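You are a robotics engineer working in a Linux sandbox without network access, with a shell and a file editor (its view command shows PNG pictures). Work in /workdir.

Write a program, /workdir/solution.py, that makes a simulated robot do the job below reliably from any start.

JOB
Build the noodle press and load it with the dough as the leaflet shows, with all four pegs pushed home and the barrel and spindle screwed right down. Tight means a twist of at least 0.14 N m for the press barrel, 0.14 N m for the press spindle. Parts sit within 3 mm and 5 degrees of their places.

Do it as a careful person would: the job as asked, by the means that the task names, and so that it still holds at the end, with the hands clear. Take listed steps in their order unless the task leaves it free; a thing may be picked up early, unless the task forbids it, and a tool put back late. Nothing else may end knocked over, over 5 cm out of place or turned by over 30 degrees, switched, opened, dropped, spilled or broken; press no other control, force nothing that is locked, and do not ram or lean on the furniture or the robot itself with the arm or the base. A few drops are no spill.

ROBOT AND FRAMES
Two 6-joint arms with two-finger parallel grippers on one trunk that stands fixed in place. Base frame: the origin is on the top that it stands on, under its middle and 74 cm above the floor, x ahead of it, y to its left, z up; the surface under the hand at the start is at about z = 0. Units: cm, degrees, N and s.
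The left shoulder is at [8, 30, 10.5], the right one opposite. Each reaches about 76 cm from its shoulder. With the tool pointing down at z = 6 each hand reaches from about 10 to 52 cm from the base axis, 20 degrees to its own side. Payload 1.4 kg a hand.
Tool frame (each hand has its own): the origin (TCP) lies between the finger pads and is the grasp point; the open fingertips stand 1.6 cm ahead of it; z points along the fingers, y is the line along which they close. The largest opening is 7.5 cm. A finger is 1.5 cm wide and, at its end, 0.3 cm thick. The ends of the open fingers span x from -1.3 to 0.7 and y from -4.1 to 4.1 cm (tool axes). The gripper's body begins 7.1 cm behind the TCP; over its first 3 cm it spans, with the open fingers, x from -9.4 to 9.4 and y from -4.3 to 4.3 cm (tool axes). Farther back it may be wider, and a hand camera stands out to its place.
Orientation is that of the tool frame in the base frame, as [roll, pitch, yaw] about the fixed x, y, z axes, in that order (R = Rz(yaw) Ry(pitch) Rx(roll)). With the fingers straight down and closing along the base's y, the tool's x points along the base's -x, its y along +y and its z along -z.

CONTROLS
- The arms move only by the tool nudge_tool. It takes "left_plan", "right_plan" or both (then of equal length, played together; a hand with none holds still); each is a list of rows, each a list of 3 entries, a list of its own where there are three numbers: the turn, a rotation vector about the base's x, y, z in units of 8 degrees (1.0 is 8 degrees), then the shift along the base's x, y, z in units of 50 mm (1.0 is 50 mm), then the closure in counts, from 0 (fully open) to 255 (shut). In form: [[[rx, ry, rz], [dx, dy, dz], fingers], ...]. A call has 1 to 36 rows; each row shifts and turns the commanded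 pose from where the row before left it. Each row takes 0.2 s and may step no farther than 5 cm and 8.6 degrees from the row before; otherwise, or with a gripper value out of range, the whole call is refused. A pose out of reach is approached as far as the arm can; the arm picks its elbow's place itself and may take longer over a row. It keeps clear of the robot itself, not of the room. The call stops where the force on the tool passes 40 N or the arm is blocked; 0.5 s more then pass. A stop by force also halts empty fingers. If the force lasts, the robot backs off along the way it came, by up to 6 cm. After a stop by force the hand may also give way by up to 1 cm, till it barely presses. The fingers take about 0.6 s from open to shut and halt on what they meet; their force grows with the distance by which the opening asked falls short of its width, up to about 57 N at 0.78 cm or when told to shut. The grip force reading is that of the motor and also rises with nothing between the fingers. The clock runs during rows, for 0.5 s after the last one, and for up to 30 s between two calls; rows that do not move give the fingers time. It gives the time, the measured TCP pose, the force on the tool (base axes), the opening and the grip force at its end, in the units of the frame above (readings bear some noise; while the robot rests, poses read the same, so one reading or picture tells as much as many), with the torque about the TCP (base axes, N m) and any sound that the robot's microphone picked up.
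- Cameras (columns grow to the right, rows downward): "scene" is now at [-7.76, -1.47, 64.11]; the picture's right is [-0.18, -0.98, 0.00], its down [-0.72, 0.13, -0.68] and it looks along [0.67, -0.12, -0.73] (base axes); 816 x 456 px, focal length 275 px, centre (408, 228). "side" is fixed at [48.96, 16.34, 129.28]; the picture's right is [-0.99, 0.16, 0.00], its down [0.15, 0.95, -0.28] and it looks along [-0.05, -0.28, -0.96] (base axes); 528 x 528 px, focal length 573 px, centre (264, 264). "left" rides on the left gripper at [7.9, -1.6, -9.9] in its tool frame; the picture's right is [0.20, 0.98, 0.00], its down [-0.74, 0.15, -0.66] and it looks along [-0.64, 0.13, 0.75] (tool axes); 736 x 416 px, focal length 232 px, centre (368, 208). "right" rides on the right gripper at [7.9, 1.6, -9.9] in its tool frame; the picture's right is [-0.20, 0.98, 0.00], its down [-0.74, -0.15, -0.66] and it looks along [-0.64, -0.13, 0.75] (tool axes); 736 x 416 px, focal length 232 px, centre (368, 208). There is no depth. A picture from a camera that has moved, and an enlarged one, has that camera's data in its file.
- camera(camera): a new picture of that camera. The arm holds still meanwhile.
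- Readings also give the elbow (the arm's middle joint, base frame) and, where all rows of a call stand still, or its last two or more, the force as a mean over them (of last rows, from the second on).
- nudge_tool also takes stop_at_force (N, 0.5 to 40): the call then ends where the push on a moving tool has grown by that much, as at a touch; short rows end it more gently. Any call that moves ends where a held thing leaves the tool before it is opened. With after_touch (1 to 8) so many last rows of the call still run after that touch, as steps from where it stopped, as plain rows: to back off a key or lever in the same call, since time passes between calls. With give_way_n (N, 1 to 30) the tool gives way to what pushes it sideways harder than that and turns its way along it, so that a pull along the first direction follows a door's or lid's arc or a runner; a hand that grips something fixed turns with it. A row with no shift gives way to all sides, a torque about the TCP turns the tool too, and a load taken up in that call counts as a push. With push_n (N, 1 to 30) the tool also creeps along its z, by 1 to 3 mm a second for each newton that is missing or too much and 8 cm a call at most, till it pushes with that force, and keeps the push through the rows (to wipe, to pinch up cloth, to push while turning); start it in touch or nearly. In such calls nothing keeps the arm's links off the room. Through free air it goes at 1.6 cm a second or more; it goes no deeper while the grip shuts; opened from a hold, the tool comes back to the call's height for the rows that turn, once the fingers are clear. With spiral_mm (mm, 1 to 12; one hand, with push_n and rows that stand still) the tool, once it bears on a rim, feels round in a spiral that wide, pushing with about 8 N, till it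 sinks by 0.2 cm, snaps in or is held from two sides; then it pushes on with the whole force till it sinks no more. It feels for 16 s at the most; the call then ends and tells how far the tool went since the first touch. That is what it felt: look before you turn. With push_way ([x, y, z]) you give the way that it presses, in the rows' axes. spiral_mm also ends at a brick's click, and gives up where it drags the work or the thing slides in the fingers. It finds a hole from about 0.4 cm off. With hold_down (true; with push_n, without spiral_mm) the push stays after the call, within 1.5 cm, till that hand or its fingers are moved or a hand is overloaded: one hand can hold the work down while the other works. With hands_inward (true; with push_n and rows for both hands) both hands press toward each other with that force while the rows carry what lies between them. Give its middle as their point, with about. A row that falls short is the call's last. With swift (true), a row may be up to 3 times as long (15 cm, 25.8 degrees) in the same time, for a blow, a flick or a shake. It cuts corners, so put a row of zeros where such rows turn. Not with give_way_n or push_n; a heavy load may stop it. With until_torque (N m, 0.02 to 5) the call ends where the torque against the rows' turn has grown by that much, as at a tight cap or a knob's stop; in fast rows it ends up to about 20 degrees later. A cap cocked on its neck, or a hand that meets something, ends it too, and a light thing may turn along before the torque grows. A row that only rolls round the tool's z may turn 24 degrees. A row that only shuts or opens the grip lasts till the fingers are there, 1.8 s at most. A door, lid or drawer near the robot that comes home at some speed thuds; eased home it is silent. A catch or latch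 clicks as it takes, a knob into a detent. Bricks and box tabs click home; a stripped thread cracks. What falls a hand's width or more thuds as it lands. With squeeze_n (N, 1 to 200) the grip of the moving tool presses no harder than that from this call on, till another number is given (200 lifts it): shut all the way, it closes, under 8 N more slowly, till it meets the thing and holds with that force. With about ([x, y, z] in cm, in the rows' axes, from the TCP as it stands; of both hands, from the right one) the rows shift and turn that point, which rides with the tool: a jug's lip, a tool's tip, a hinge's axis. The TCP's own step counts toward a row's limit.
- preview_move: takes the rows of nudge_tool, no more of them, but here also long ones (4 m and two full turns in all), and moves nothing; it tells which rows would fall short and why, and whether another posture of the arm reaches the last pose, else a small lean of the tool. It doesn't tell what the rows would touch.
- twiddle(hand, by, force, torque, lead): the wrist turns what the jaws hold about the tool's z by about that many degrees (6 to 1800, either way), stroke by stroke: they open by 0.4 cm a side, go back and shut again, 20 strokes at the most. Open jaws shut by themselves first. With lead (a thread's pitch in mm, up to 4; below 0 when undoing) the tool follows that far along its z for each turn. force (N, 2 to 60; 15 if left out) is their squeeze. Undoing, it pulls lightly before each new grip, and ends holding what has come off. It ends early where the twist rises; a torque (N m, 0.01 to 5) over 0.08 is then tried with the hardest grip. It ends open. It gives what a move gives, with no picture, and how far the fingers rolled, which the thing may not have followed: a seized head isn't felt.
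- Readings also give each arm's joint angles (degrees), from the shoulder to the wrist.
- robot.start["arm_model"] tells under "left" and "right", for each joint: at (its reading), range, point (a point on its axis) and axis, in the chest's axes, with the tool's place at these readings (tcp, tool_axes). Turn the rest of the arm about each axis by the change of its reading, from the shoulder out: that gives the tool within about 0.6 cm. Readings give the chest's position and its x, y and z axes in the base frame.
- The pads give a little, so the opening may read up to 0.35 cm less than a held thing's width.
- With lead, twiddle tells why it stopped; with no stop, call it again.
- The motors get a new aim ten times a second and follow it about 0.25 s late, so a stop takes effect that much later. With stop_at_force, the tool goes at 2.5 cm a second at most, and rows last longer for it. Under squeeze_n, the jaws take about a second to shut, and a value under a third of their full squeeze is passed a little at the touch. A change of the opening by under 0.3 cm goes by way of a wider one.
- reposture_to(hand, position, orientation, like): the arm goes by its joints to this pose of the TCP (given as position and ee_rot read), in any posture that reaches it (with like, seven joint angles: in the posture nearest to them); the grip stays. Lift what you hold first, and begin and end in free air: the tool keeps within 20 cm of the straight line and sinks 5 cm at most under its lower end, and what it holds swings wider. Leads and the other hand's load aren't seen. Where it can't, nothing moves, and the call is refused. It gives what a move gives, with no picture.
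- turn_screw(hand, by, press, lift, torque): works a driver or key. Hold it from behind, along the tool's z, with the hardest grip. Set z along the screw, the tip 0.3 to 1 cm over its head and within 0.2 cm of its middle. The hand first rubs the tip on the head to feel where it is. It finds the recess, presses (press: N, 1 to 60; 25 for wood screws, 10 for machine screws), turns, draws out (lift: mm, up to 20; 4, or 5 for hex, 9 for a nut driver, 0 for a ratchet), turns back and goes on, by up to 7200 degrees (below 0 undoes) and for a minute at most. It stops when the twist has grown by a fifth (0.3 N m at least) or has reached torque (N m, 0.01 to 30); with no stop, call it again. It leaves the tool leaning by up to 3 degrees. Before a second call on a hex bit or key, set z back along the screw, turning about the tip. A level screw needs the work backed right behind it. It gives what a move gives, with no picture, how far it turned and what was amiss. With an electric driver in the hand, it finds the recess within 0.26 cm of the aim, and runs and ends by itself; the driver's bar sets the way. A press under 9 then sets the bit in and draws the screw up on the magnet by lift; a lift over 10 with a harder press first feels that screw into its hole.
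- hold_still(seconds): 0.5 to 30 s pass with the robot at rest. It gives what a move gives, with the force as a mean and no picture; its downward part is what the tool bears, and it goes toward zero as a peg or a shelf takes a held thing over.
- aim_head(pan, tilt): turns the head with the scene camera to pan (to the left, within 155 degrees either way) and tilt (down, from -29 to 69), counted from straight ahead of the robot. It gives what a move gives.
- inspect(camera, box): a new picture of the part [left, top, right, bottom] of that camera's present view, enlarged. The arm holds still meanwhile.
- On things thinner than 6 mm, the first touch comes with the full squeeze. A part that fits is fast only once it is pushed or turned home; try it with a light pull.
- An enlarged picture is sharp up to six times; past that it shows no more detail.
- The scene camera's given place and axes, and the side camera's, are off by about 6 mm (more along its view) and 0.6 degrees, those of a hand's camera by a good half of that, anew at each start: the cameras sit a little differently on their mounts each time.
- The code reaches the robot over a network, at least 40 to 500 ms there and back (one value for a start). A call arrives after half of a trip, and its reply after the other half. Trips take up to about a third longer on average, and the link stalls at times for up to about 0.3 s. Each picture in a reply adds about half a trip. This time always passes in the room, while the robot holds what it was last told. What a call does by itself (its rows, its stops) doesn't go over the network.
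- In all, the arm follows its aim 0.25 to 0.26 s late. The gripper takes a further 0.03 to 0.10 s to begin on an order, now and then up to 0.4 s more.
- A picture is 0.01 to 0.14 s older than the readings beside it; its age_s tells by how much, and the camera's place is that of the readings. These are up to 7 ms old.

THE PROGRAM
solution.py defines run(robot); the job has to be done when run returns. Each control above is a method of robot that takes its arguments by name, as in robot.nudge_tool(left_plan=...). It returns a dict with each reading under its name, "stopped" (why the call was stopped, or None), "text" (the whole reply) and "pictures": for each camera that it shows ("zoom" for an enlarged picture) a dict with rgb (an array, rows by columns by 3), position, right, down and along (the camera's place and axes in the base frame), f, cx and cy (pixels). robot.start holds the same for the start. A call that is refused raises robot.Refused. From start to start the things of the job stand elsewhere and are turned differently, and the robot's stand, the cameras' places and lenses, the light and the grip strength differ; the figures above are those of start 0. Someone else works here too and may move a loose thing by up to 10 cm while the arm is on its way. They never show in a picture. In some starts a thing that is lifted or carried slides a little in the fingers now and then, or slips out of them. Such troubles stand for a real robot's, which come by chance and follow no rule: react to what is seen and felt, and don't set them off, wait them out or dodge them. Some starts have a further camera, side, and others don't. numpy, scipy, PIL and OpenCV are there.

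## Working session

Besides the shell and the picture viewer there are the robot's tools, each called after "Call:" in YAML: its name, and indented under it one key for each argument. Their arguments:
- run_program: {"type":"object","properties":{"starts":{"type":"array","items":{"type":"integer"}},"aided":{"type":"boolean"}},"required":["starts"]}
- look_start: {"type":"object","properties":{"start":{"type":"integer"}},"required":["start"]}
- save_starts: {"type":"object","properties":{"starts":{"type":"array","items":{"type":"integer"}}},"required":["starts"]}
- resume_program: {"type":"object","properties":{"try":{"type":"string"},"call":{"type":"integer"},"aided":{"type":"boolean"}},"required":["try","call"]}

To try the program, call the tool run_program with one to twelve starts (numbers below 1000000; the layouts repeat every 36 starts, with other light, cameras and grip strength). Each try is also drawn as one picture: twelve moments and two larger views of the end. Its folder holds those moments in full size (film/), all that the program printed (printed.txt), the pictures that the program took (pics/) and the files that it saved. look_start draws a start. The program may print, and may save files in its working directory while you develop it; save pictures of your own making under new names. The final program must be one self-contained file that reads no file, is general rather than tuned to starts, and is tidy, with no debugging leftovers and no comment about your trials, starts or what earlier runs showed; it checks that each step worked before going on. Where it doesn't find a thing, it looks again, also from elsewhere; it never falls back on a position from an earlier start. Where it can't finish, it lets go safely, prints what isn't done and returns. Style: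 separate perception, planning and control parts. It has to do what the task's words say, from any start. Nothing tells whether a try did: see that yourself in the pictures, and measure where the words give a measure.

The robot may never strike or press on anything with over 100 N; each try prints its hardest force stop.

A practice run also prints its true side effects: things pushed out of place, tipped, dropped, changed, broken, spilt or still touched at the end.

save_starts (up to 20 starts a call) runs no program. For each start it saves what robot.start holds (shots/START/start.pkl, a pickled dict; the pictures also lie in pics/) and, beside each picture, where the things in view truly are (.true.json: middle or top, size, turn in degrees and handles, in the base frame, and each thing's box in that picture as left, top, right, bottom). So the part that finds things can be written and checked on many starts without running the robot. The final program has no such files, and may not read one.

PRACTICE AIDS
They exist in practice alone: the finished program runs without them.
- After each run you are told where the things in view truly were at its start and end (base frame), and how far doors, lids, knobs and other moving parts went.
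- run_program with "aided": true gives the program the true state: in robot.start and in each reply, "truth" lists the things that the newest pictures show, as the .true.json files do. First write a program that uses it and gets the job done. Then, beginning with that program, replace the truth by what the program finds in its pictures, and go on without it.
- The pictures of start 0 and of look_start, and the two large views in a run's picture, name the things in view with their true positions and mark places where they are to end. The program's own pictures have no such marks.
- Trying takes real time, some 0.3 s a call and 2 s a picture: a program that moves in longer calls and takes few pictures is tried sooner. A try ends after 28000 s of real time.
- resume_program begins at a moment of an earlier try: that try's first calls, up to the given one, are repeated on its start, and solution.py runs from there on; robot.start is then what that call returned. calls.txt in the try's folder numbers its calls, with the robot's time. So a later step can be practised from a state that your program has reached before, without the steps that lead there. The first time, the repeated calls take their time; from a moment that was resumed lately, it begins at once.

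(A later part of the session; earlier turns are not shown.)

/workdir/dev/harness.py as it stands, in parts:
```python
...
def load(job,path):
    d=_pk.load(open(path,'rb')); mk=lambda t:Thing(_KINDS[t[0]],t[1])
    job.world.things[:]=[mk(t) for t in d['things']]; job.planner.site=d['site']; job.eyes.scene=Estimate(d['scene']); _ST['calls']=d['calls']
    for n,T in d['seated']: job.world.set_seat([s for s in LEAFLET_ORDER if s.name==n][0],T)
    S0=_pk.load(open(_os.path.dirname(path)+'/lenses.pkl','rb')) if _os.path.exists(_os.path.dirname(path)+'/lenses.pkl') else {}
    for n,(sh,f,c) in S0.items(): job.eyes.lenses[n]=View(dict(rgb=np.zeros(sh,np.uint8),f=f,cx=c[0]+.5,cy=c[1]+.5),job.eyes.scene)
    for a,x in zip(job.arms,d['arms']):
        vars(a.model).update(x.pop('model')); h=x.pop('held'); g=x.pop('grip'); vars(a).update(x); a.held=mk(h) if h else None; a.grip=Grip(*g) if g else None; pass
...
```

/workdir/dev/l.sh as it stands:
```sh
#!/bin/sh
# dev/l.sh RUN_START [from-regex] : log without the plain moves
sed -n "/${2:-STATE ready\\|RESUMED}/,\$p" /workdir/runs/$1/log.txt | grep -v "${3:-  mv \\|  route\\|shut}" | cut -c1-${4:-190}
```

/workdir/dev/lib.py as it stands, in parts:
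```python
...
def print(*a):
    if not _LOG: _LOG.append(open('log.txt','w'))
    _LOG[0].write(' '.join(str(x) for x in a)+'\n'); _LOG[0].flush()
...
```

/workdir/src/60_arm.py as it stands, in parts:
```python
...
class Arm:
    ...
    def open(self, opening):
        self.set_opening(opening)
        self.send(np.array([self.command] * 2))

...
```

```bash
cd /workdir; cat src/30_fit.py
```

```text
# ======================================================================
# Perception: fitting the models to the edges in pictures
# ======================================================================

class View:
    """A picture with the place of the camera that took it."""
    COLOUR_AXES = np.array([[0.3, 0.5, 0.2], [1.3, -1.3, 0.0], [0.5, 0.5, -1.0]], np.float32)

    def __init__(self, picture, camera, covers=(), riders=()):
        self.rgb = picture['rgb']
        self.f = float(picture['f'])
        self.centre = np.array([picture['cx'], picture['cy']], float) - 0.5
        self.size = np.array(self.rgb.shape[1::-1])
        self.camera = camera
        self.covers = list(covers)     # (shape, pose, margin) of what may stand in the way
        self.riders = list(riders)     # the same for what rides with the camera, in its frame
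        self._smooth, self._edges = {}, {}

    def seen_from(self, camera, covers):
        """The same picture in another frame."""
        other = copy.copy(self)
        other.camera, other.covers, other.riders = camera, covers, list(self.riders)
        return other

    @property
    def eye(self):
        return self.camera.T[:3, 3]

    def local(self, points):
        return (np.asarray(points, float) - self.eye) @ self.camera.T[:3, :3]

    def project(self, points):
        p = self.local(points)
        return self.centre + self.f * p[..., :2] / np.maximum(p[..., 2:], 1e-3)

    def rays(self, pixels):
        p = (np.asarray(pixels, float) - self.centre) / self.f
        return np.concatenate([p, np.ones(p.shape[:-1] + (1,))], -1) @ self.camera.T[:3, :3].T

    def on_plane(self, pixels, z):
        rays = self.rays(pixels)
        return self.eye + rays * ((z - self.eye[2]) / np.minimum(rays[..., 2:], -1e-3))

    def inside(self, pixels, border=3):
        return np.all((pixels >= border) & (pixels <= self.size - 1 - border), -1)

    def pixels_per_cm(self, point):
        return self.f / max(self.local(point)[2], 3.0)

    def smooth(self, blur):
        """Brightness and two colour differences, blurred by about so many pixels."""
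        blur = 0.7 * 1.6 ** max(0, round(np.log(max(blur, 0.7) / 0.7) / np.log(1.6)))
        if blur not in self._smooth:
            image = self.rgb.astype(np.float32) @ self.COLOUR_AXES.T
            self._smooth[blur] = cv2.GaussianBlur(image, (0, 0), blur)
        return self._smooth[blur]

    def edge_map(self, cell):
        """The edges, in cells of about so many pixels."""
        level = max(0, round(np.log(max(cell, 1)) / np.log(1.6)))
        if level not in self._edges:
            self._edges[level] = EdgeMap(self, 1.6 ** level)
        return self._edges[level]

    def covered(self, points):
        hidden = np.zeros(len(points), bool)
        for shape, T, margin in self.covers + [(shape, self.camera.T @ T, m) for shape, T, m in self.riders]:
            back = inverse(T)
            hidden |= shape.hides(apply(back, self.eye), apply(back, points), margin)
        return hidden


class EdgeMap:
    """Coarse maps of edge strength by direction, for searching a wider area."""
    DIRECTIONS = 8

    def __init__(self, view, cell):
        self.cell = cell
        image = cv2.resize(view.smooth(0.7 * cell), None, fx=1 / cell, fy=1 / cell)
        gx, gy = (cv2.Sobel(image, cv2.CV_32F, *d) / 3 for d in ((1, 0), (0, 1)))
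        xx, xy, yy = (gx * gx).sum(2), (gx * gy).sum(2), (gy * gy).sum(2)
        total = np.sqrt(xx + yy)
        maps = []
        for angle in np.arange(self.DIRECTIONS) * np.pi / self.DIRECTIONS:
            c, s = float(np.cos(angle)), float(np.sin(angle))
            aligned = (c * c * xx + 2 * c * s * xy + s * s * yy) / (xx + yy + 1e-3)
            strength = total / (total + 20) * aligned ** 3
            maps.append(np.pad(cv2.GaussianBlur(strength, (0, 0), 0.8) - 0.6 * cv2.GaussianBlur(strength, (0, 0), 4), 1))
        self.maps = np.array(maps)

    def at(self, pixels, tangents):
        """How strong an edge there is at these pixels along these tangents."""
        cells = np.clip((pixels + 0.5) / self.cell + 1, 0, np.array(self.maps.shape[:0:-1]) - 1).astype(int)
        ways = np.round(np.arctan2(tangents[..., 0], -tangents[..., 1]) / np.pi * self.DIRECTIONS).astype(int)
        return self.maps[ways % self.DIRECTIONS, cells[..., 1], cells[..., 0]]


def sample(image, pixels):
    """The image's values at pixels given as an array of shape (rows, columns, 2)."""
    return cv2.remap(image, pixels.astype(np.float32), None, cv2.INTER_LINEAR, borderMode=cv2.BORDER_REPLICATE)


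class Sight:
    """One shape as one view shows it."""
    CONTRAST = 9.0      # a step of so many grey levels counts as half an edge

    def __init__(self, view, shape, pose, others=()):
        self.view, self.shape, self.pose = view, shape, pose
        self.others = others           # (shape, estimate) of fitted things that may hide this one

    def trace(self):
        """Works out which edge points are in sight, and their normals in the picture."""
        view, T = self.view, self.pose.T
        eye = apply(inverse(T), view.eye)
        points, tangents, weights = self.shape.edges(eye)
        world = apply(T, points)
        pixels = view.project(world)
        along = view.project(world + 0.1 * tangents @ T[:3, :3].T) - pixels
        stretch = np.linalg.norm(along, axis=1) * view.local(world)[:, 2] / (0.1 * view.f)
        keep = np.flatnonzero(view.inside(pixels) & (view.local(world)[:, 2] > 2) & (stretch > 0.15))
        keep = keep[~self.shape.hides(eye, points[keep])]
        keep = keep[~self.hidden(world[keep])]
        self.points, self.pixels = points[keep], pixels[keep]
        self.along = unit(along[keep])
        self.normals = self.along[:, ::-1] * [-1, 1]
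        outline = self.shape.on_outline(eye, self.points, tangents[keep])
        self.weights = np.where(outline, 1.0, 0.6 * weights[keep]) * np.minimum(stretch[keep] + 0.2, 1)
        self.support = np.zeros(len(keep))
        return len(keep)

    def hidden(self, points):
        """Which points lie behind other things."""
        hidden = self.view.covered(points)
        for shape, other in self.others:
            back = inverse(other.T)
            hidden |= shape.hides(apply(back, self.view.eye), apply(back, points))
        return hidden

    def search(self, reach):
        """Finds the three strongest edges within reach (pixels) across each point."""
        step = max(reach / 8, 0.6)
        count = int(np.ceil(reach / step)) + 3
        offsets = np.arange(-count, count + 1) * step
        image = self.view.smooth(step * 0.8)
        line = self.pixels[:, None] + offsets[None, :, None] * self.normals[:, None]
        values = sum(sample(image, line + k * max(step, 1.5) * self.along[:, None]) for k in (-1, 0, 1)) / 3
        rise = np.linalg.norm(values[:, 4:] + values[:, 3:-1] - values[:, 1:-3] - values[:, :-4], axis=2) / 2
        left, mid, right = rise[:, :-2], rise[:, 1:-1], rise[:, 2:]
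        peaks = np.where((mid >= left) & (mid > right), mid, 0)
        fine = 0.5 * (left - right) / np.minimum(left - 2 * mid + right, -1e-3)
        best = np.argsort(-peaks, axis=1)[:, :3]
        found = np.take_along_axis(peaks, best, 1)
        self.offsets = np.take_along_axis(offsets[3:-3] + np.clip(fine, -0.5, 0.5) * step, best, 1)
        self.strengths = (found / (found + self.CONTRAST)) ** 2

    def equations(self, sigma):
        """Residuals, their weights, and their gradients with respect to the world points."""
        view = self.view
        world = apply(self.pose.T, self.points)
        local = view.local(world)
        residuals = np.sum((view.project(world) - self.pixels) * self.normals, 1)[:, None] - self.offsets
        likely = self.strengths * np.exp(-0.5 * (residuals / sigma) ** 2)
        share = likely / (likely.sum(1, keepdims=True) + 0.08)
        self.support = share.sum(1)
        residual = (share * residuals).sum(1) / np.maximum(self.support, 1e-9)
        slope = np.c_[self.normals, -np.sum(self.normals * local[:, :2], 1) / local[:, 2]] * view.f / local[:, 2:]
        return world, residual, self.weights * self.support, slope @ view.camera.T[:3, :3].T

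    def quality(self):
        """The share of the outline and of the marked edges that the picture bears out."""
        if self.weights.sum() < 6:
            return 0.0
        return float(self.weights @ self.support / self.weights.sum())

    def scale(self):
        return self.view.pixels_per_cm(apply(self.pose.T, self.shape.vertices().mean(0)))


def fit(sights, reaches=(0.4, 0.2, 0.1), priors=None):
    """Moves the unknown poses of things and cameras till the models lie on the pictures' edges.

    Each estimate ends with its new covariance. priors maps an estimate to the pose that it
    is expected at, if that is not where it begins."""
    unknown = []
    for sight in sights:
        for estimate in (sight.pose, sight.view.camera):
            if estimate.cov is not None and estimate not in unknown:
                unknown.append(estimate)
    slot = {estimate: slice(6 * k, 6 * k + 6) for k, estimate in enumerate(unknown)}
    expected = {estimate: (priors or {}).get(estimate, estimate.T).copy() for estimate in unknown}
    stiffness = {estimate: np.linalg.inv(estimate.cov) for estimate in unknown}
    size = 6 * len(unknown)
    H = None
    for stage, reach in enumerate(reaches):
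        seen = [sight for sight in sights if sight.trace()]
        pixels = [max(reach * sight.scale(), 2.4 + 1.2 * (len(reaches) - 1 - stage)) for sight in seen]
        for sight, span in zip(seen, pixels):
            sight.search(span)
        for share in (0.6, 0.45, 0.35, 0.3):
            H, g = np.zeros((size, size)), np.zeros(size)
            for estimate in unknown:
                H[slot[estimate], slot[estimate]] = stiffness[estimate]
                g[slot[estimate]] = stiffness[estimate] @ step_between(expected[estimate], estimate.T)
            for sight, span in zip(seen, pixels):
                world, residual, weight, slope = sight.equations(share * span)
                J = np.zeros((len(world), size))
                for estimate, sign in ((sight.pose, 1), (sight.view.camera, -1)):
                    if estimate in slot:
                        J[:, slot[estimate]] = sign * np.c_[np.cross(world - estimate.T[:3, 3], slope), slope]
                weight = weight / (0.9 ** 2 + (0.04 * sight.scale()) ** 2)
                H += J.T @ (J * weight[:, None])
                g += J.T @ (weight * residual)
            if size:
                step = -np.linalg.solve(H, g)
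                for estimate in unknown:
                    estimate.T = moved(estimate.T, step[slot[estimate]])
    if size:
        cov = np.linalg.inv(H)
        for estimate in unknown:
            estimate.cov = cov[slot[estimate], slot[estimate]]
    return [sight.quality() for sight in sights]


def align(sights, estimate, count=1200):
    """Searches all that its covariance allows for the pose of a camera or thing that lays the sights on edges."""
    sights = [sight for sight in sights if sight.trace()]
    if not sights:
        return
    view, random = sights[0].view, np.random.default_rng(0)
    points = np.concatenate([apply(sight.pose.T, sight.points) for sight in sights])
    tangents, weights = (np.concatenate([getattr(sight, name) for sight in sights]) for name in ('along', 'weights'))
    chosen = random.permutation(len(points))[:350]
    points, tangents, weights = points[chosen], tangents[chosen], weights[chosen]
    root = np.linalg.cholesky(estimate.cov)

    def pixels(draws):
        motions = moved(estimate.T, draws @ root.T) @ inverse(estimate.T)
        return view.project(apply(inverse(motions) if estimate is view.camera else motions, points))

    draws = np.r_[np.zeros((1, 6)), 1.2 * random.normal(size=(count, 6))]
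    scatter = np.median(np.linalg.norm(pixels(draws[:50]) - view.project(points), axis=-1))
    for width in (0.45, 0.3, 0.2, 0.12, 0.07):
        edges = view.edge_map(np.clip(0.3 * width * scatter, 1.5, 8))
        score = edges.at(pixels(draws), tangents) @ weights / (weights.sum() + 10) - 0.002 * np.sum(draws ** 2, 1)
        best = draws[np.argsort(-score)[:count // 30]]
        draws = np.r_[best, np.repeat(best, 12, 0) + width * random.normal(size=(12 * len(best), 6))]
    estimate.T = moved(estimate.T, root @ best[0])


def find_bar(sights, spindle):
    """Turns the spindle about its axis to where the views show its bar, and fits it there."""
    turns, scores = np.arange(-90, 90, 6), []
    for pose in map(Estimate, spindle.T @ rot_z(turns)):
        bars = [Sight(sight.view, SPINDLE_BAR, pose, [*sight.others, (sight.shape, pose)]) for sight in sights]
        fit(bars, (0.18,))
        scores.append(sum(bar.weights @ (bar.support - 0.4) for bar in bars))
    spindle.T = spindle.T @ rot_z(turns[np.argmax(scores + 3 * (np.abs(turns) < 15))])
    axis = np.r_[spindle.T[:3, 2], 0, 0, 0]
    spindle.cov = spread(0.05, 0.03) + np.outer(axis, axis) * (5 * RAD) ** 2
    quality = fit(sights, (0.18, 0.09))[-1]
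    spindle.cov = None
    return quality


def locate(sights, estimate, doubt, wide_doubt, reaches, good=0.74):
    """Fits one thing to its sights; where that fits badly, a wider search may do better. Gives the quality."""
    start, results = estimate.T, []
    for wide in (False, True):
        estimate.T, estimate.cov = start, wide_doubt if wide else doubt
        if wide:
            align(sights[-1:], estimate, 400)
        results.append((fit(sights, reaches, {estimate: start})[-1] - 0.02 * wide, estimate.T))
        if results[-1][0] > good:
            break
    quality, estimate.T = max(results, key=lambda result: result[0])
    estimate.cov = None
    fit(sights, reaches[-1:])
    return quality
```

```bash
cd /workdir; python - <<'E'
import json,glob
f=sorted(glob.glob('shots/7/pics/*scene*.true.json'))[0]
d=json.load(open(f)); 
for t in (d if isinstance(d,list) else d.get('things',d)): 
    if 'post' in str(t) or 'tray' in str(t): print(t)
E
cat dev/k.py; python dev/k.py 036_start7 69 101; grep -n "FOUND\|SITE" runs/036_start7/log.txt | head
```

```text
{'name': 'press post', 'centre': [48.9, 63.2, 13.3], 'size': [1.6, 5.6, 25.3], 'yaw': -85.0, 'tilt': 0, 'foot_top_z': [0.6, 25.9], 'box': [32, 34, 39, 51]}
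{'name': 'press post', 'centre': [49.7, 54.2, 13.3], 'size': [1.6, 5.6, 25.3], 'yaw': -85.0, 'tilt': 0, 'foot_top_z': [0.6, 25.9]}
{'name': 'fittings tray', 'centre': [32.2, -12.5, 1.6], 'size': [26.0, 34.0, 3.1], 'yaw': -90.0, 'tilt': 0, 'foot_top_z': [0.0, 3.1], 'box': [405, 136, 544, 275]}
import sys,cv2,numpy as np
run=sys.argv[1]; sc=1.0; ims=[]
for n in sys.argv[2:]:
    if n[0]=='x': sc=float(n[1:]); continue
    im=cv2.imread('/workdir/runs/%s/%s'%(run,('k%04d.jpg'%int(n)) if n.isdigit() else n)); ims.append(im)
w=max(i.shape[1] for i in ims); ims=[np.pad(i,((0,0),(0,w-i.shape[1]),(0,0))) for i in ims]
cv2.imwrite('/workdir/pics/a.jpg',cv2.resize(np.concatenate(ims),None,fx=sc,fy=sc,interpolation=cv2.INTER_AREA),[1,90])
7:#17 t15   FOUND 15 cpu 7.4
27:#36 t92  SITE (36.50 14.00 0.00 y107.3 t0.0) cpu 7.9
69:#81 t191   FOUND [] cpu 0.0
78:#95 t207   FOUND [] cpu 0.0
96:#119 t239   FOUND [] cpu 0.0
```

View /workdir/pics/a.jpg

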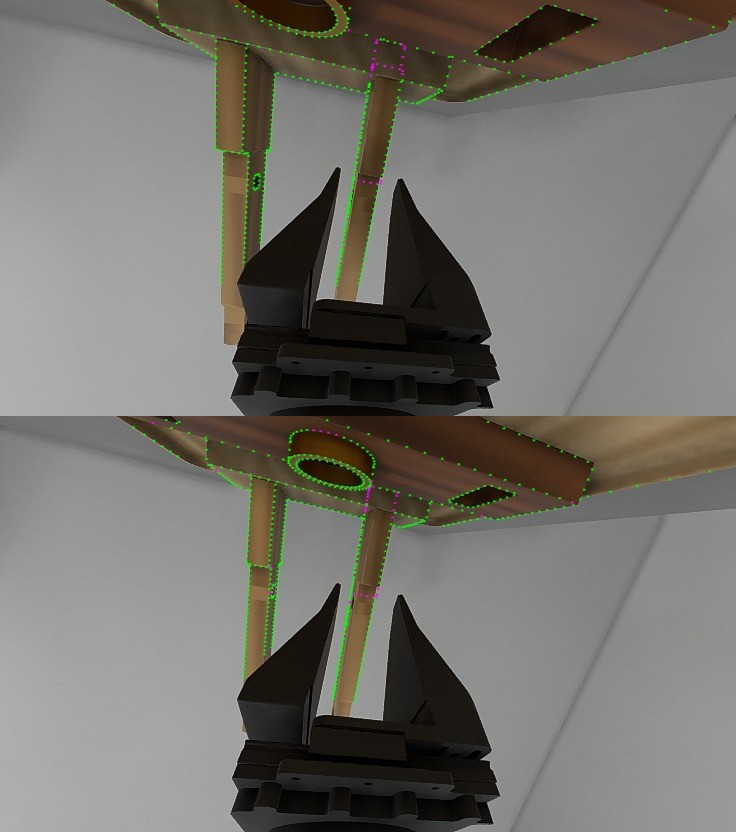

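```bash
cd /workdir; python - <<'E'
import json,glob,numpy as np
for s in range(26):
    ts={}
    for f in sorted(glob.glob('shots/%d/pics/*.true.json'%s)):
        d=json.load(open(f))
        for t in (d if isinstance(d,list) else d.get('things',d)): ts[(t['name'],tuple(t['centre']))]=t
    tr=[t for t in ts.values() if t['name']=='frame tray']
    if not tr: print(s,'no tray'); continue
    tr=tr[0]; a=np.radians(tr['yaw']); R=np.array([[np.cos(a),np.sin(a)],[-np.sin(a),np.cos(a)]])
    print(s,tr['centre'][:2],tr['yaw'],[(np.round(R@(np.array(t['centre'][:2])-tr['centre'][:2]),1).tolist(),t['yaw']-tr['yaw'],t['tilt']) for t in ts.values() if 'post' in t['name']])
E
grep "STATE" runs/036_start1/log.txt | awk '{printf "%s:%s:%s ",$4,$2,$6}'; echo; dev/l.sh 036_start0 "STATE base" | sed -n '1,60p' | cut -c1-170
```

```text
0 [37.5, 19.1] -94.0 [([-4.5, 11.0], 0.0, 0), ([4.5, 11.0], 0.0, 0)]
1 no tray
2 [37.5, 19.8] -91.0 [([-4.6, 11.0], 0.0, 0), ([4.4, 11.1], 0.0, 0)]
3 no tray
4 no tray
5 no tray
6 [33.9, 30.1] -99.0 [([-4.4, 11.1], 0.0, 0), ([4.5, 10.9], 0.0, 0)]
7 no tray
8 no tray
9 no tray
10 no tray
11 no tray
12 no tray
13 [36.5, 21.2] -91.0 [([-4.6, 10.9], 0.0, 0), ([4.4, 11.0], 0.0, 0)]
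14 [36.6, 26.7] -94.0 [([-4.6, 11.0], 0.0, 0), ([4.4, 11.0], 0.0, 0)]
15 no tray
16 no tray
17 [39.6, 19.9] -72.0 [([-4.5, 10.9], 0.0, 0), ([4.5, 10.9], 0.0, 0)]
18 [35.5, 35.6] -104.0 [([-4.5, 10.9], 0.0, 0), ([4.5, 11.0], 0.0, 0)]
19 no tray
20 [41.0, 14.0] -104.0 [([-4.6, 10.9], 0.0, 0), ([4.4, 11.0], 0.0, 0)]
21 [35.0, 46.3] -95.0 [([-4.5, 11.0], 0.0, 0), ([4.6, 10.9], 0.0, 0)]
22 no tray
23 [39.1, 44.9] -81.0 [([-4.4, 11.0], 0.0, 0), ([4.5, 11.0], 0.0, 0)]
24 [38.6, 31.0] -112.0 [([-4.5, 10.9], 0.0, 0), ([4.5, 11.0], 0.0, 0)]
25 [34.2, 28.6] -99.0 [([-4.5, 11.0], 0.0, 0), ([4.5, 11.0], 0.0, 0)]
ready:t252:766 base:t314:833 s00:t394:952 s01:t623:1299 s02:t675:1352 s03:t743:1426 s04:t820:1504 t04:t859:1533 s05:t982:1654 t05:t1025:1684 s06:t1110:1756 s07:t1175:1816 t07:t1523:2125 s08:t1804:2342 s09:t1865:2388 s10:t1922:2432 s11:t1965:2472 t11:t1994:2492 s12:t2097:2576 t12:t2140:2603 s13:t2208:2662 t13:t2584:3010 
#63 t202 STATE base real 735
#63 t202  PLAN left post (48.61 14.08 0.56 y-94.1 t0.1) cost 1.3 grip 0 tool tilt 60 head -4 put None cpu 0.0
#65 t207   LOOK k0065 left True q mera=0.82 sure=0.88 tool [0.01 0.04 -0.00 | -0.5 0.3 -0.2] post[0.15 -0.01 0.00 | 0.2 -0.0 1.4]  cpu 0.1
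#72 t222   LOOK k0072 left True q held=0.68 mera=0.76 sure=0.73 tool [0.10 0.12 0.18 | -0.4 0.4 -0.2] base[-0.04 0.01 0.02 | -0.1 0.1 0.2] held [0.25 0.03 -0.28 | 0.6 3.1
#76 t228   LOOK k0076 left True q held=0.68 mera=0.77 sure=0.74 tool [-0.02 -0.02 -0.00 | 0.1 -0.0 -0.1] base[0.07 0.00 0.00 | -0.1 0.0 -0.2] held [0.16 -0.01 -0.08 | -0.
#79 t231   LOOK k0079 left True q held=0.78 mera=0.76 sure=0.73 tool [0.05 0.02 -0.02 | -0.0 0.0 0.1] base[-0.03 -0.03 -0.00 | 0.0 -0.0 -0.0] held [0.16 -0.00 0.10 | -0.1
#82 t233   LOOK k0082 left True q held=0.78 mera=0.77 sure=0.74 tool [-0.04 -0.04 0.06 | -0.0 0.0 -0.1] base[0.09 0.03 -0.01 | 0.1 0.1 0.2] held [-0.00 0.00 0.01 | -0.0 -
#87 t248  WIGGLE first post 0.82 dist 1.03
#88 t250  PUSHED first post False dist 1.36
#91 t252   LOOK k0091 left True q held=0.78 mera=0.76 sure=0.74 tool [-0.01 0.04 -0.00 | -0.0 0.1 -0.0] base[-0.12 0.06 0.01 | -0.0 0.0 -0.4] held [0.00 -0.00 -0.01 | -0.
#94 t254   LOOK k0094 left True q held=0.78 mera=0.76 sure=0.73 tool [0.07 0.04 -0.01 | -0.0 0.0 0.0] base[-0.08 -0.04 0.01 | -0.0 -0.0 -0.0] held [-0.00 0.00 0.01 | 0.0 
#99 t268  WIGGLE first post 1.04 dist 2.07
#100 t270  PUSHED first post False dist 2.07
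#103 t272   LOOK k0103 left True q held=0.78 mera=0.77 sure=0.70 tool [-0.06 -0.04 0.00 | -0.0 0.0 -0.1] base[0.11 0.02 -0.01 | -0.0 -0.0 0.0] held [0.01 0.00 -0.00 | 0.0
#106 t281  WIGGLE first post 0.75 dist 0.89
#108 t285  PUSHED first post True dist -0.06
#113 t291   CHECK k0113 first post q mera=0.78 sure=0.74 sure=0.88 [0.17 -0.14 -0.03 | 0.6 -0.2 3.3] (-7.83 -0.14 0.67 y-176.7 t0.6)
#115 t298 STATE s00 real 902
#115 t298  PLAN left post (49.27 23.12 0.52 y85.9 t0.2) cost 1.3 grip 0 tool tilt 60 head -4 put None cpu 0.0
#117 t302   LOOK k0117 left True q mera=0.81 sure=0.88 tool [0.06 0.10 -0.04 | -0.1 0.1 0.0] post[0.13 -0.12 -0.00 | 0.1 -0.0 1.1]  cpu 0.1
#124 t316   LOOK k0124 left True q held=0.77 mera=0.77 sure=0.74 tool [-0.00 0.11 0.05 | -0.2 0.0 -0.2] base[-0.08 0.01 0.06 | 0.1 0.1 -0.3] held [0.20 0.02 -0.10 | -0.0 
#128 t322   LOOK k0128 left True q held=0.76 mera=0.77 sure=0.73 tool [-0.08 -0.02 -0.01 | -0.0 0.0 -0.2] base[0.07 0.08 -0.01 | -0.0 -0.0 -0.1] held [0.01 0.01 0.04 | 0.
#136 t344  WIGGLE second post -0.54 dist 0.43
#137 t345  PUSHED second post False dist 0.46
#140 t348   LOOK k0140 left True q held=0.78 mera=0.67 sure=0.65 tool [0.07 -0.05 -0.11 | 0.1 0.3 -0.0] base[0.08 0.79 0.08 | 1.4 -0.7 1.9] held [-0.04 -0.00 0.01 | 0.3 -
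#145 t356   LOOK k0145 left True q held=0.77 mera=0.64 sure=0.71 tool [-0.04 0.05 0.11 | -0.1 -0.1 -0.0] base[-0.13 -0.10 -0.16 | -1.3 0.9 0.1] held [0.07 0.00 -0.03 | -0
#148 t358   LOOK k0148 left True q held=0.78 mera=0.77 sure=0.74 tool [0.01 -0.01 -0.01 | 0.0 -0.0 -0.0] base[-0.37 0.03 0.05 | -0.0 -0.2 -0.8] held [-0.03 -0.00 0.02 | 0
#151 t361   LOOK k0151 left True q held=0.77 mera=0.77 sure=0.72 tool [0.02 0.05 0.01 | -0.0 0.0 -0.0] base[-0.15 -0.07 -0.00 | 0.0 -0.0 -0.1] held [-0.00 -0.00 0.01 | 0.
#157 t378  WIGGLE second post -0.46 dist 0.47
#158 t379  PUSHED second post False dist 0.52
#161 t382   LOOK k0161 left True q held=0.79 mera=0.77 sure=0.76 tool [-0.06 0.05 -0.01 | -0.0 0.1 -0.1] base[0.14 -0.14 0.00 | -0.0 -0.0 0.3] held [-0.00 -0.00 0.00 | 0.
#168 t401  WIGGLE second post -0.57 dist 0.37
#169 t402  PUSHED second post False dist 0.45
#172 t405   LOOK k0172 left True q held=0.74 mera=0.65 sure=0.57 tool [0.07 -0.02 -0.09 | 0.0 0.5 -0.1] base[1.30 1.07 0.08 | 0.6 -1.1 -0.0] held [-0.13 -0.00 0.04 | 0.1 
#177 t413   LOOK k0177 left True q held=0.81 mera=0.56 sure=0.53 tool [-0.09 -0.01 0.21 | -0.2 -0.3 -0.0] base[-0.51 -0.52 -0.22 | -0.5 1.5 2.8] held [0.25 -0.01 -0.11 | 
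#177 t413 MISHAP Mishap the second post does not go in insert < fit_part < insist
#180 t424   LOOK k0180 left True q held=0.85 mera=0.63 tool [-0.10 0.05 -0.09 | -0.9 -0.1 -0.1]  held [-0.09 -0.02 -0.09 | -0.0 -1.8 0.2] cpu 0.1
#194 t443   REVIEW missing [] cpu 0.4
#194 t443   FOUND [] cpu 0.0
#194 t443  PLAN left post (16.50 0.00 0.00 y160.0 t0.0) cost 7.2 grip 0 tool tilt 60 head -110 put (51.50 38.50 0.00 y40.0 t0.0) cpu 0.6
#196 t453   LOOK k0196 left True q mera=0.80 sure=0.83 tool [-0.03 0.15 0.09 | -0.3 0.0 0.3] post[-0.14 -0.01 -0.05 | 0.1 0.2 2.4]  cpu 0.2
#203 t472   LOOK k0203 left True q held=0.85 mera=0.78 tool [-0.01 -0.02 -0.02 | -0.4 -0.3 0.0]  held [0.07 0.09 0.09 | -1.7 3.9 -2.2] cpu 0.2
#208 t482  PLAN left post (51.50 38.50 0.00 y-140.0 t0.0) cost 2.8 grip 2 tool tilt 65 head -50 put None cpu 0.0
#210 t484   LOOK k0210 left True q mera=0.78 sure=0.80 tool [-0.04 0.26 0.10 | 0.0 -0.1 0.2] post[0.30 0.05 -0.09 | 0.2 -0.1 3.0]  cpu 0.2
#219 t504   LOOK k0219 left True q held=0.72 mera=0.77 sure=0.73 tool [0.04 0.01 0.00 | -0.0 0.0 -0.1] base[-0.02 0.06 0.02 | 0.1 0.2 -0.3] held [0.12 0.04 -0.19 | 0.2 1.
#222 t507   LOOK k0222 left True q held=0.73 mera=0.77 sure=0.74 tool [0.00 0.02 -0.01 | -0.0 0.0 0.0] base[0.00 0.02 0.00 | -0.0 -0.0 -0.3] held [0.01 0.00 -0.02 | -0.0 
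#227 t521  WIGGLE second post 0.70 dist 0.79
#229 t525  PUSHED second post True dist 0.10
#234 t532   CHECK k0234 second post q mera=0.78 sure=0.83 sure=0.84 [0.14 -0.21 0.03 | -0.0 -0.4 1.6] (8.14 -0.21 0.73 y-178.4 t0.4)
#236 t538 STATE s01 real 1295
#236 t538  PLAN right bowl (46.78 -41.98 0.41 y-36.8 t0.2) cost 1.1 grip 6 tool tilt 31 head -20 put None cpu 0.0
#238 t541   LOOK k0238 right True q mera=0.78 sure=0.72 tool [0.09 -0.05 0.04 | -0.3 0.1 -0.0] bowl[-0.06 0.18 0.01 | -0.1 -0.1 0.0]  cpu 0.1
#245 t558   LOOK k0245 right True q held=0.60 mera=0.71 sure=0.74 tool [0.21 -0.14 -0.04 | -0.0 -0.0 -0.2] base[-0.07 0.03 -0.01 | -0.0 0.1 0.1] held [-0.10 -0.17 0.12 | 
#248 t561   LOOK k0248 right True q held=0.60 mera=0.72 sure=0.75 tool [0.03 -0.03 0.02 | -0.0 -0.0 -0.0] base[0.00 -0.02 -0.01 | 0.0 -0.0 -0.1] held [-0.01 -0.01 0.01 | 
#251 t568  PUSHED bowl True dist 0.04
#256 t575   CHECK k0256 bowl q mera=0.76 sure=0.81 sure=0.80 [0.03 -0.05 -0.00 | -0.4 0.0 -0.0] (0.03 -0.05 2.70 y-75.0 t0.4)
#258 t581 STATE s02 real 1343
#258 t581  PLAN left bed (39.29 19.22 0.56 y86.1 t0.2) cost 0.5 grip 29 tool tilt 47 head -19 put None cpu 0.1
#260 t586   LOOK k0260 left True q mera=0.80 sure=0.80 tool [-0.03 0.04 -0.00 | 0.1 0.1 0.1] bed[-0.01 0.02 -0.01 | -0.1 0.0 -0.3]  cpu 0.1
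#266 t600 STOPPED stopped in row 9 (left hand): the held thing left the tool; the commanded pose is now the measured one
```

```bash
cd /workdir; dev/l.sh 036_start0 "#128 " "xxxx" 175 | sed -n '1,14p'; python dev/k.py 036_start0 128 140 x0.8; cp pics/a.jpg pics/b.jpg;  python dev/k.py 036_start0 82 91 x0.8; python - <<'E'
import cv2,numpy as np
cv2.imwrite('/workdir/pics/a.jpg',np.concatenate([cv2.imread('/workdir/pics/a.jpg'),cv2.imread('/workdir/pics/b.jpg')]))
E
```

```text
#128 t322   LOOK k0128 left True q held=0.76 mera=0.77 sure=0.73 tool [-0.08 -0.02 -0.01 | -0.0 0.0 -0.2] base[0.07 0.08 -0.01 | -0.0 -0.0 -0.1] held [0.01 0.01 0.04 | 0.1 0.8
#129 t325    mv l free (32.65 0.41 10.20 y166.1 t115.1) miss [-0.14 0.05 -0.13 | 0.4 0.3 -0.1] F [0.2, 0.3, 0.0] M [-0.01, 0.02, -0.02] op 1.55 
#130 t327    mv shake [0.03 0.01 -0.15 | 0.4 0.2 0.1] off 0.22
#131 t330    mv shake [0.10 -0.07 0.16 | -0.5 -0.2 0.1] off 0.26
#132 t332    mv shake [0.01 -0.03 0.09 | -0.2 -0.1 -0.2] off 0.12
#133 t335    mv shake [-0.02 0.03 -0.04 | 0.3 0.1 0.1] off 0.10
#134 t337    mv l CONT (32.80 0.37 8.97 y167.2 t114.6) miss [0.02 0.01 0.08 | -0.1 -0.1 0.3] F [0.1, -0.3, -0.8] M [0.0, 0.02, -0.02] op 1.55 
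#135 t340    mv l CONT (32.80 0.35 8.31 y167.7 t114.0) miss [0.02 -0.01 0.72 | -0.4 -0.7 0.3] F [-0.6, 0.9, 1.2] M [0.07, 0.09, -0.08] op 1.55 
#136 t344    mv l CONT (33.09 0.10 8.26 y169.1 t113.4) miss [0.31 -0.27 0.92 | -1.2 -1.0 0.1] F [-0.1, 1.5, 1.4] M [0.06, 0.13, -0.08] op 1.55 
#136 t344  WIGGLE second post -0.54 dist 0.43
#137 t345    mv l CONT (33.06 0.09 8.29 y169.0 t113.4) miss [0.29 -0.28 0.70 | -1.2 -1.0 -0.0] F [0.0, 0.2, -0.7] M [0.01, 0.05, -0.08] op 1.55 
#137 t345  PUSHED second post False dist 0.46
#138 t348    mv l free (32.34 0.83 9.44 y163.6 t117.4) miss [-0.45 0.47 -1.65 | 2.0 2.3 -0.4] F [0.3, -0.7, -5.6] M [-0.06, 0.03, 0.15] op 1.55 
#140 t348   LOOK k0140 left True q held=0.78 mera=0.67 sure=0.65 tool [0.07 -0.05 -0.11 | 0.1 0.3 -0.0] base[0.08 0.79 0.08 | 1.4 -0.7 1.9] held [-0.04 -0.00 0.01 | 0.3 -0.3 0
```

View /workdir/pics/a.jpg

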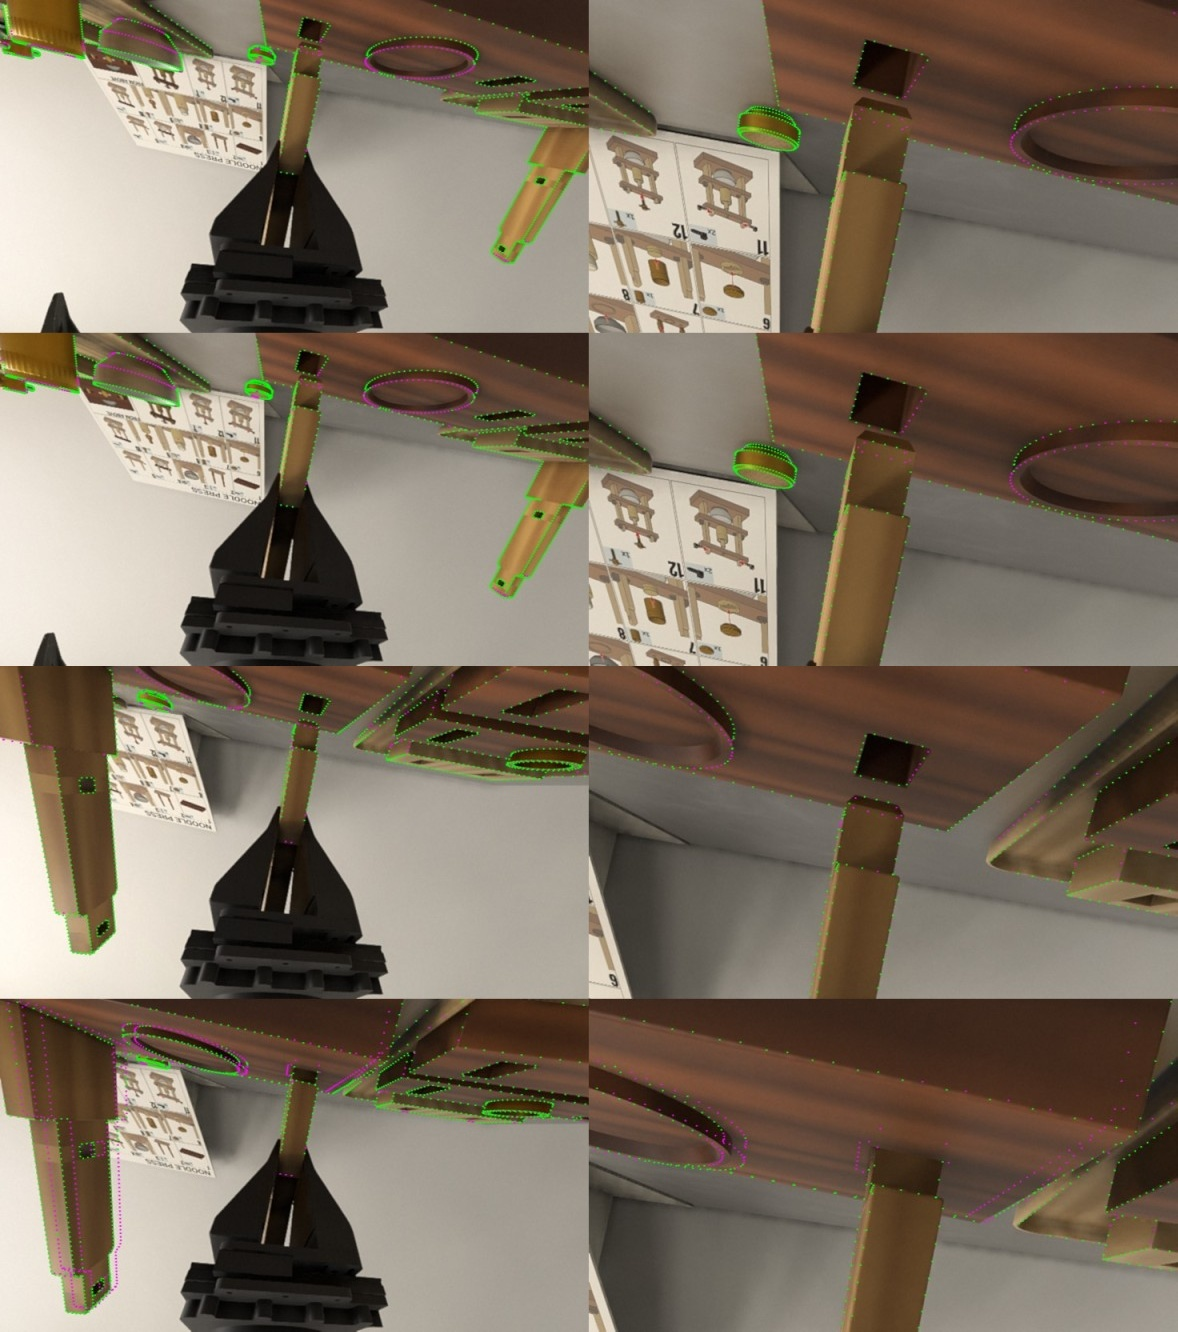

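View /workdir/runs/036_start0/film.png

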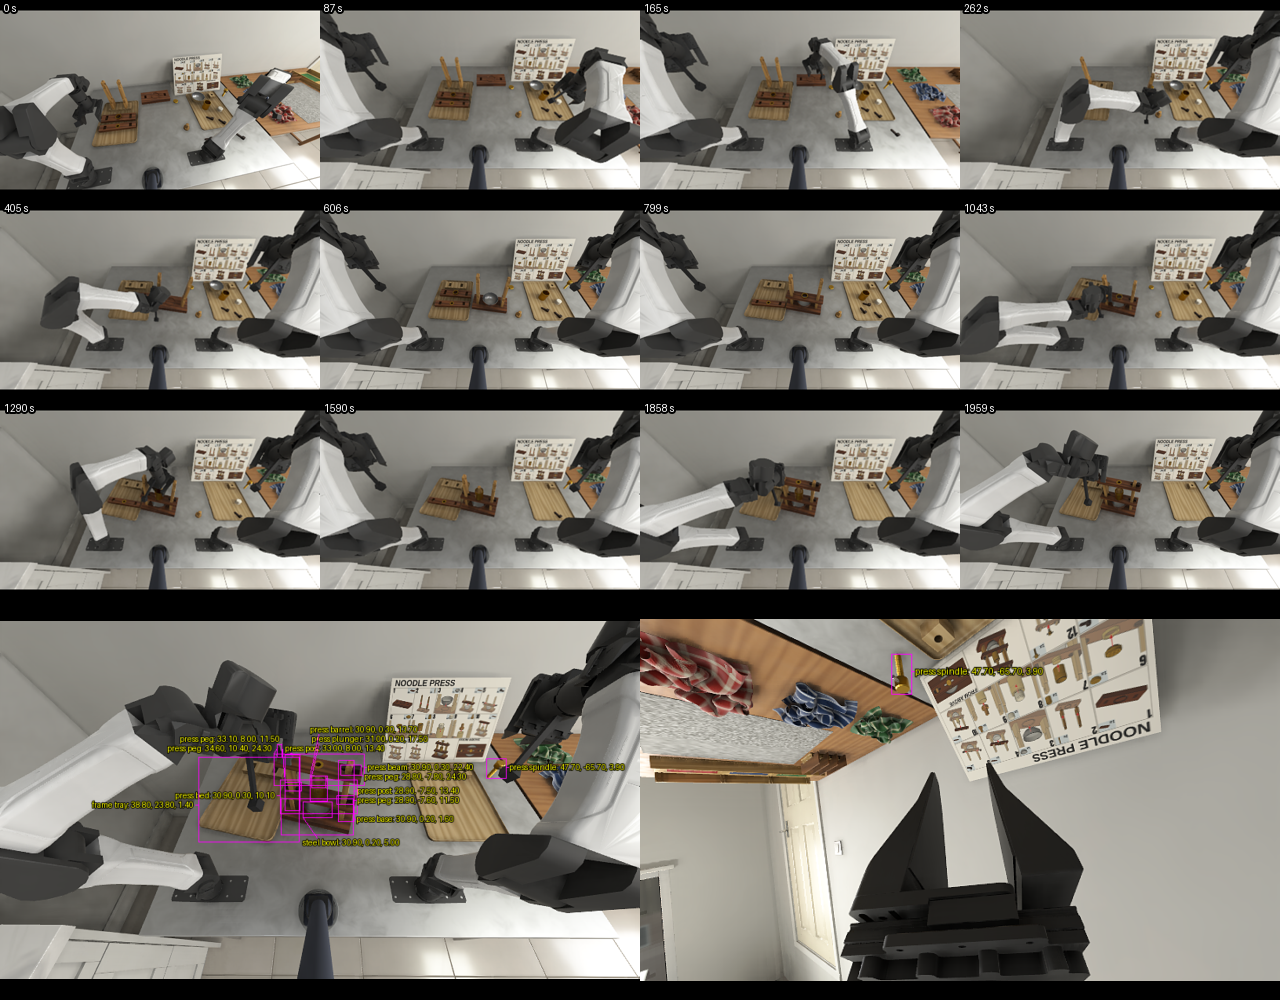

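```bash
cd /workdir; dev/l.sh 036_start0 "#258 " "xxxx" 165 | sed -n '1,24p' | grep -v shake
```

```text
#258 t581 STATE s02 real 1343
#258 t581  PLAN left bed (39.29 19.22 0.56 y86.1 t0.2) cost 0.5 grip 29 tool tilt 47 head -19 put None cpu 0.1
#259 t586    mv l free (35.57 20.23 7.31 y161.1 t132.7) miss [-0.05 -0.22 0.36 | 0.0 -0.4 0.5] F [0.2, -0.1, 0.4] M [-0.01, -0.02, 0.0] op 5.72 
#260 t586   LOOK k0260 left True q mera=0.80 sure=0.80 tool [-0.03 0.04 -0.00 | 0.1 0.1 0.1] bed[-0.01 0.02 -0.01 | -0.1 0.0 -0.3]  cpu 0.1
#261 t588    mv l free (37.59 19.76 5.28 y160.4 t132.8) miss [0.11 -0.09 0.18 | -0.3 -0.1 -0.5] F [-0.3, -0.5, -0.7] M [-0.03, 0.0, 0.02] op 5.72 
#263 t593    mv l free (38.59 19.43 4.03 y160.4 t132.9) miss [-0.04 -0.02 0.07 | 0.1 -0.2 -0.0] F [-1.0, -0.2, -0.7] M [-0.06, 0.02, 0.02] op 5.72 
#264 t595    shut left (200.0, 0.0) 3.75 56.40
#265 t597    mv l free (38.85 19.37 6.47 y160.4 t132.7) miss [0.13 -0.05 0.10 | 0.0 -0.3 -0.1] F [-1.0, -1.0, -1.9] M [0.01, 0.03, -0.02] op 3.75 
#265 t597    route 4 cpu 0.6
#266 t600 STOPPED stopped in row 9 (left hand): the held thing left the tool; the commanded pose is now the measured one
#266 t600 MISHAP Mishap stopped in row 9 (left hand): the held thing left the tool; the commanded pose is now the measured one send < follow < go < travel < insert <
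#267 t602    mv l free (43.95 10.56 18.57 y161.7 t131.1) miss [-0.04 0.03 -0.09 | 0.1 0.2 0.1] F [-0.1, -0.2, 0.7] M [-0.01, -0.01, -0.02] op 0.00 
#268 t605    mv l free (28.88 43.31 34.56 y-151.0 t129.8) miss [-0.08 0.05 -0.13 | 0.0 0.1 -0.2] F [0.4, -1.6, -0.8] M [-0.01, 0.0, -0.02] op 0.00 
#275 t605   REVIEW missing ['bed'] cpu 0.1
#275 t605   FOUND [('bed', '(40.81 17.45 1.14 y83.6 t2.2)')] cpu 0.7
#275 t605  PLAN right bed (40.81 17.45 1.14 y83.6 t2.2) cost 0.5 grip 39 tool tilt 47 head 9 put None cpu 0.1
#275 t605    route 3 cpu 0.6
#276 t617    mv r free (37.13 17.30 7.77 y-168.3 t133.4) miss [0.15 0.18 0.22 | 0.1 -0.0 1.0] F [-0.5, -1.0, 0.0] M [-0.02, 0.03, 0.04] op 5.70 
#277 t617   LOOK k0277 right True q mera=0.80 sure=0.80 tool [0.23 -0.05 0.04 | 0.2 0.4 0.1] bed[-0.04 0.06 -0.13 | -0.0 -0.2 -0.1]  cpu 0.1
#278 t618    mv r free (37.00 17.30 7.26 y-169.1 t133.1) miss [0.09 0.11 -0.14 | 0.1 -0.1 0.2] F [0.4, 0.6, -0.6] M [-0.01, -0.01, 0.06] op 5.70 
#279 t618   LOOK k0279 right True q mera=0.80 sure=0.78 tool [0.04 -0.02 -0.01 | 0.1 0.1 0.1] bed[0.02 0.01 -0.01 | 0.0 0.2 -0.0]  cpu 0.1
#280 t621    mv r free (38.96 17.29 5.61 y-168.8 t133.6) miss [0.06 -0.13 0.05 | -0.2 0.3 0.3] F [-1.0, -1.7, 0.5] M [-0.02, -0.02, -0.02] op 5.70 
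```

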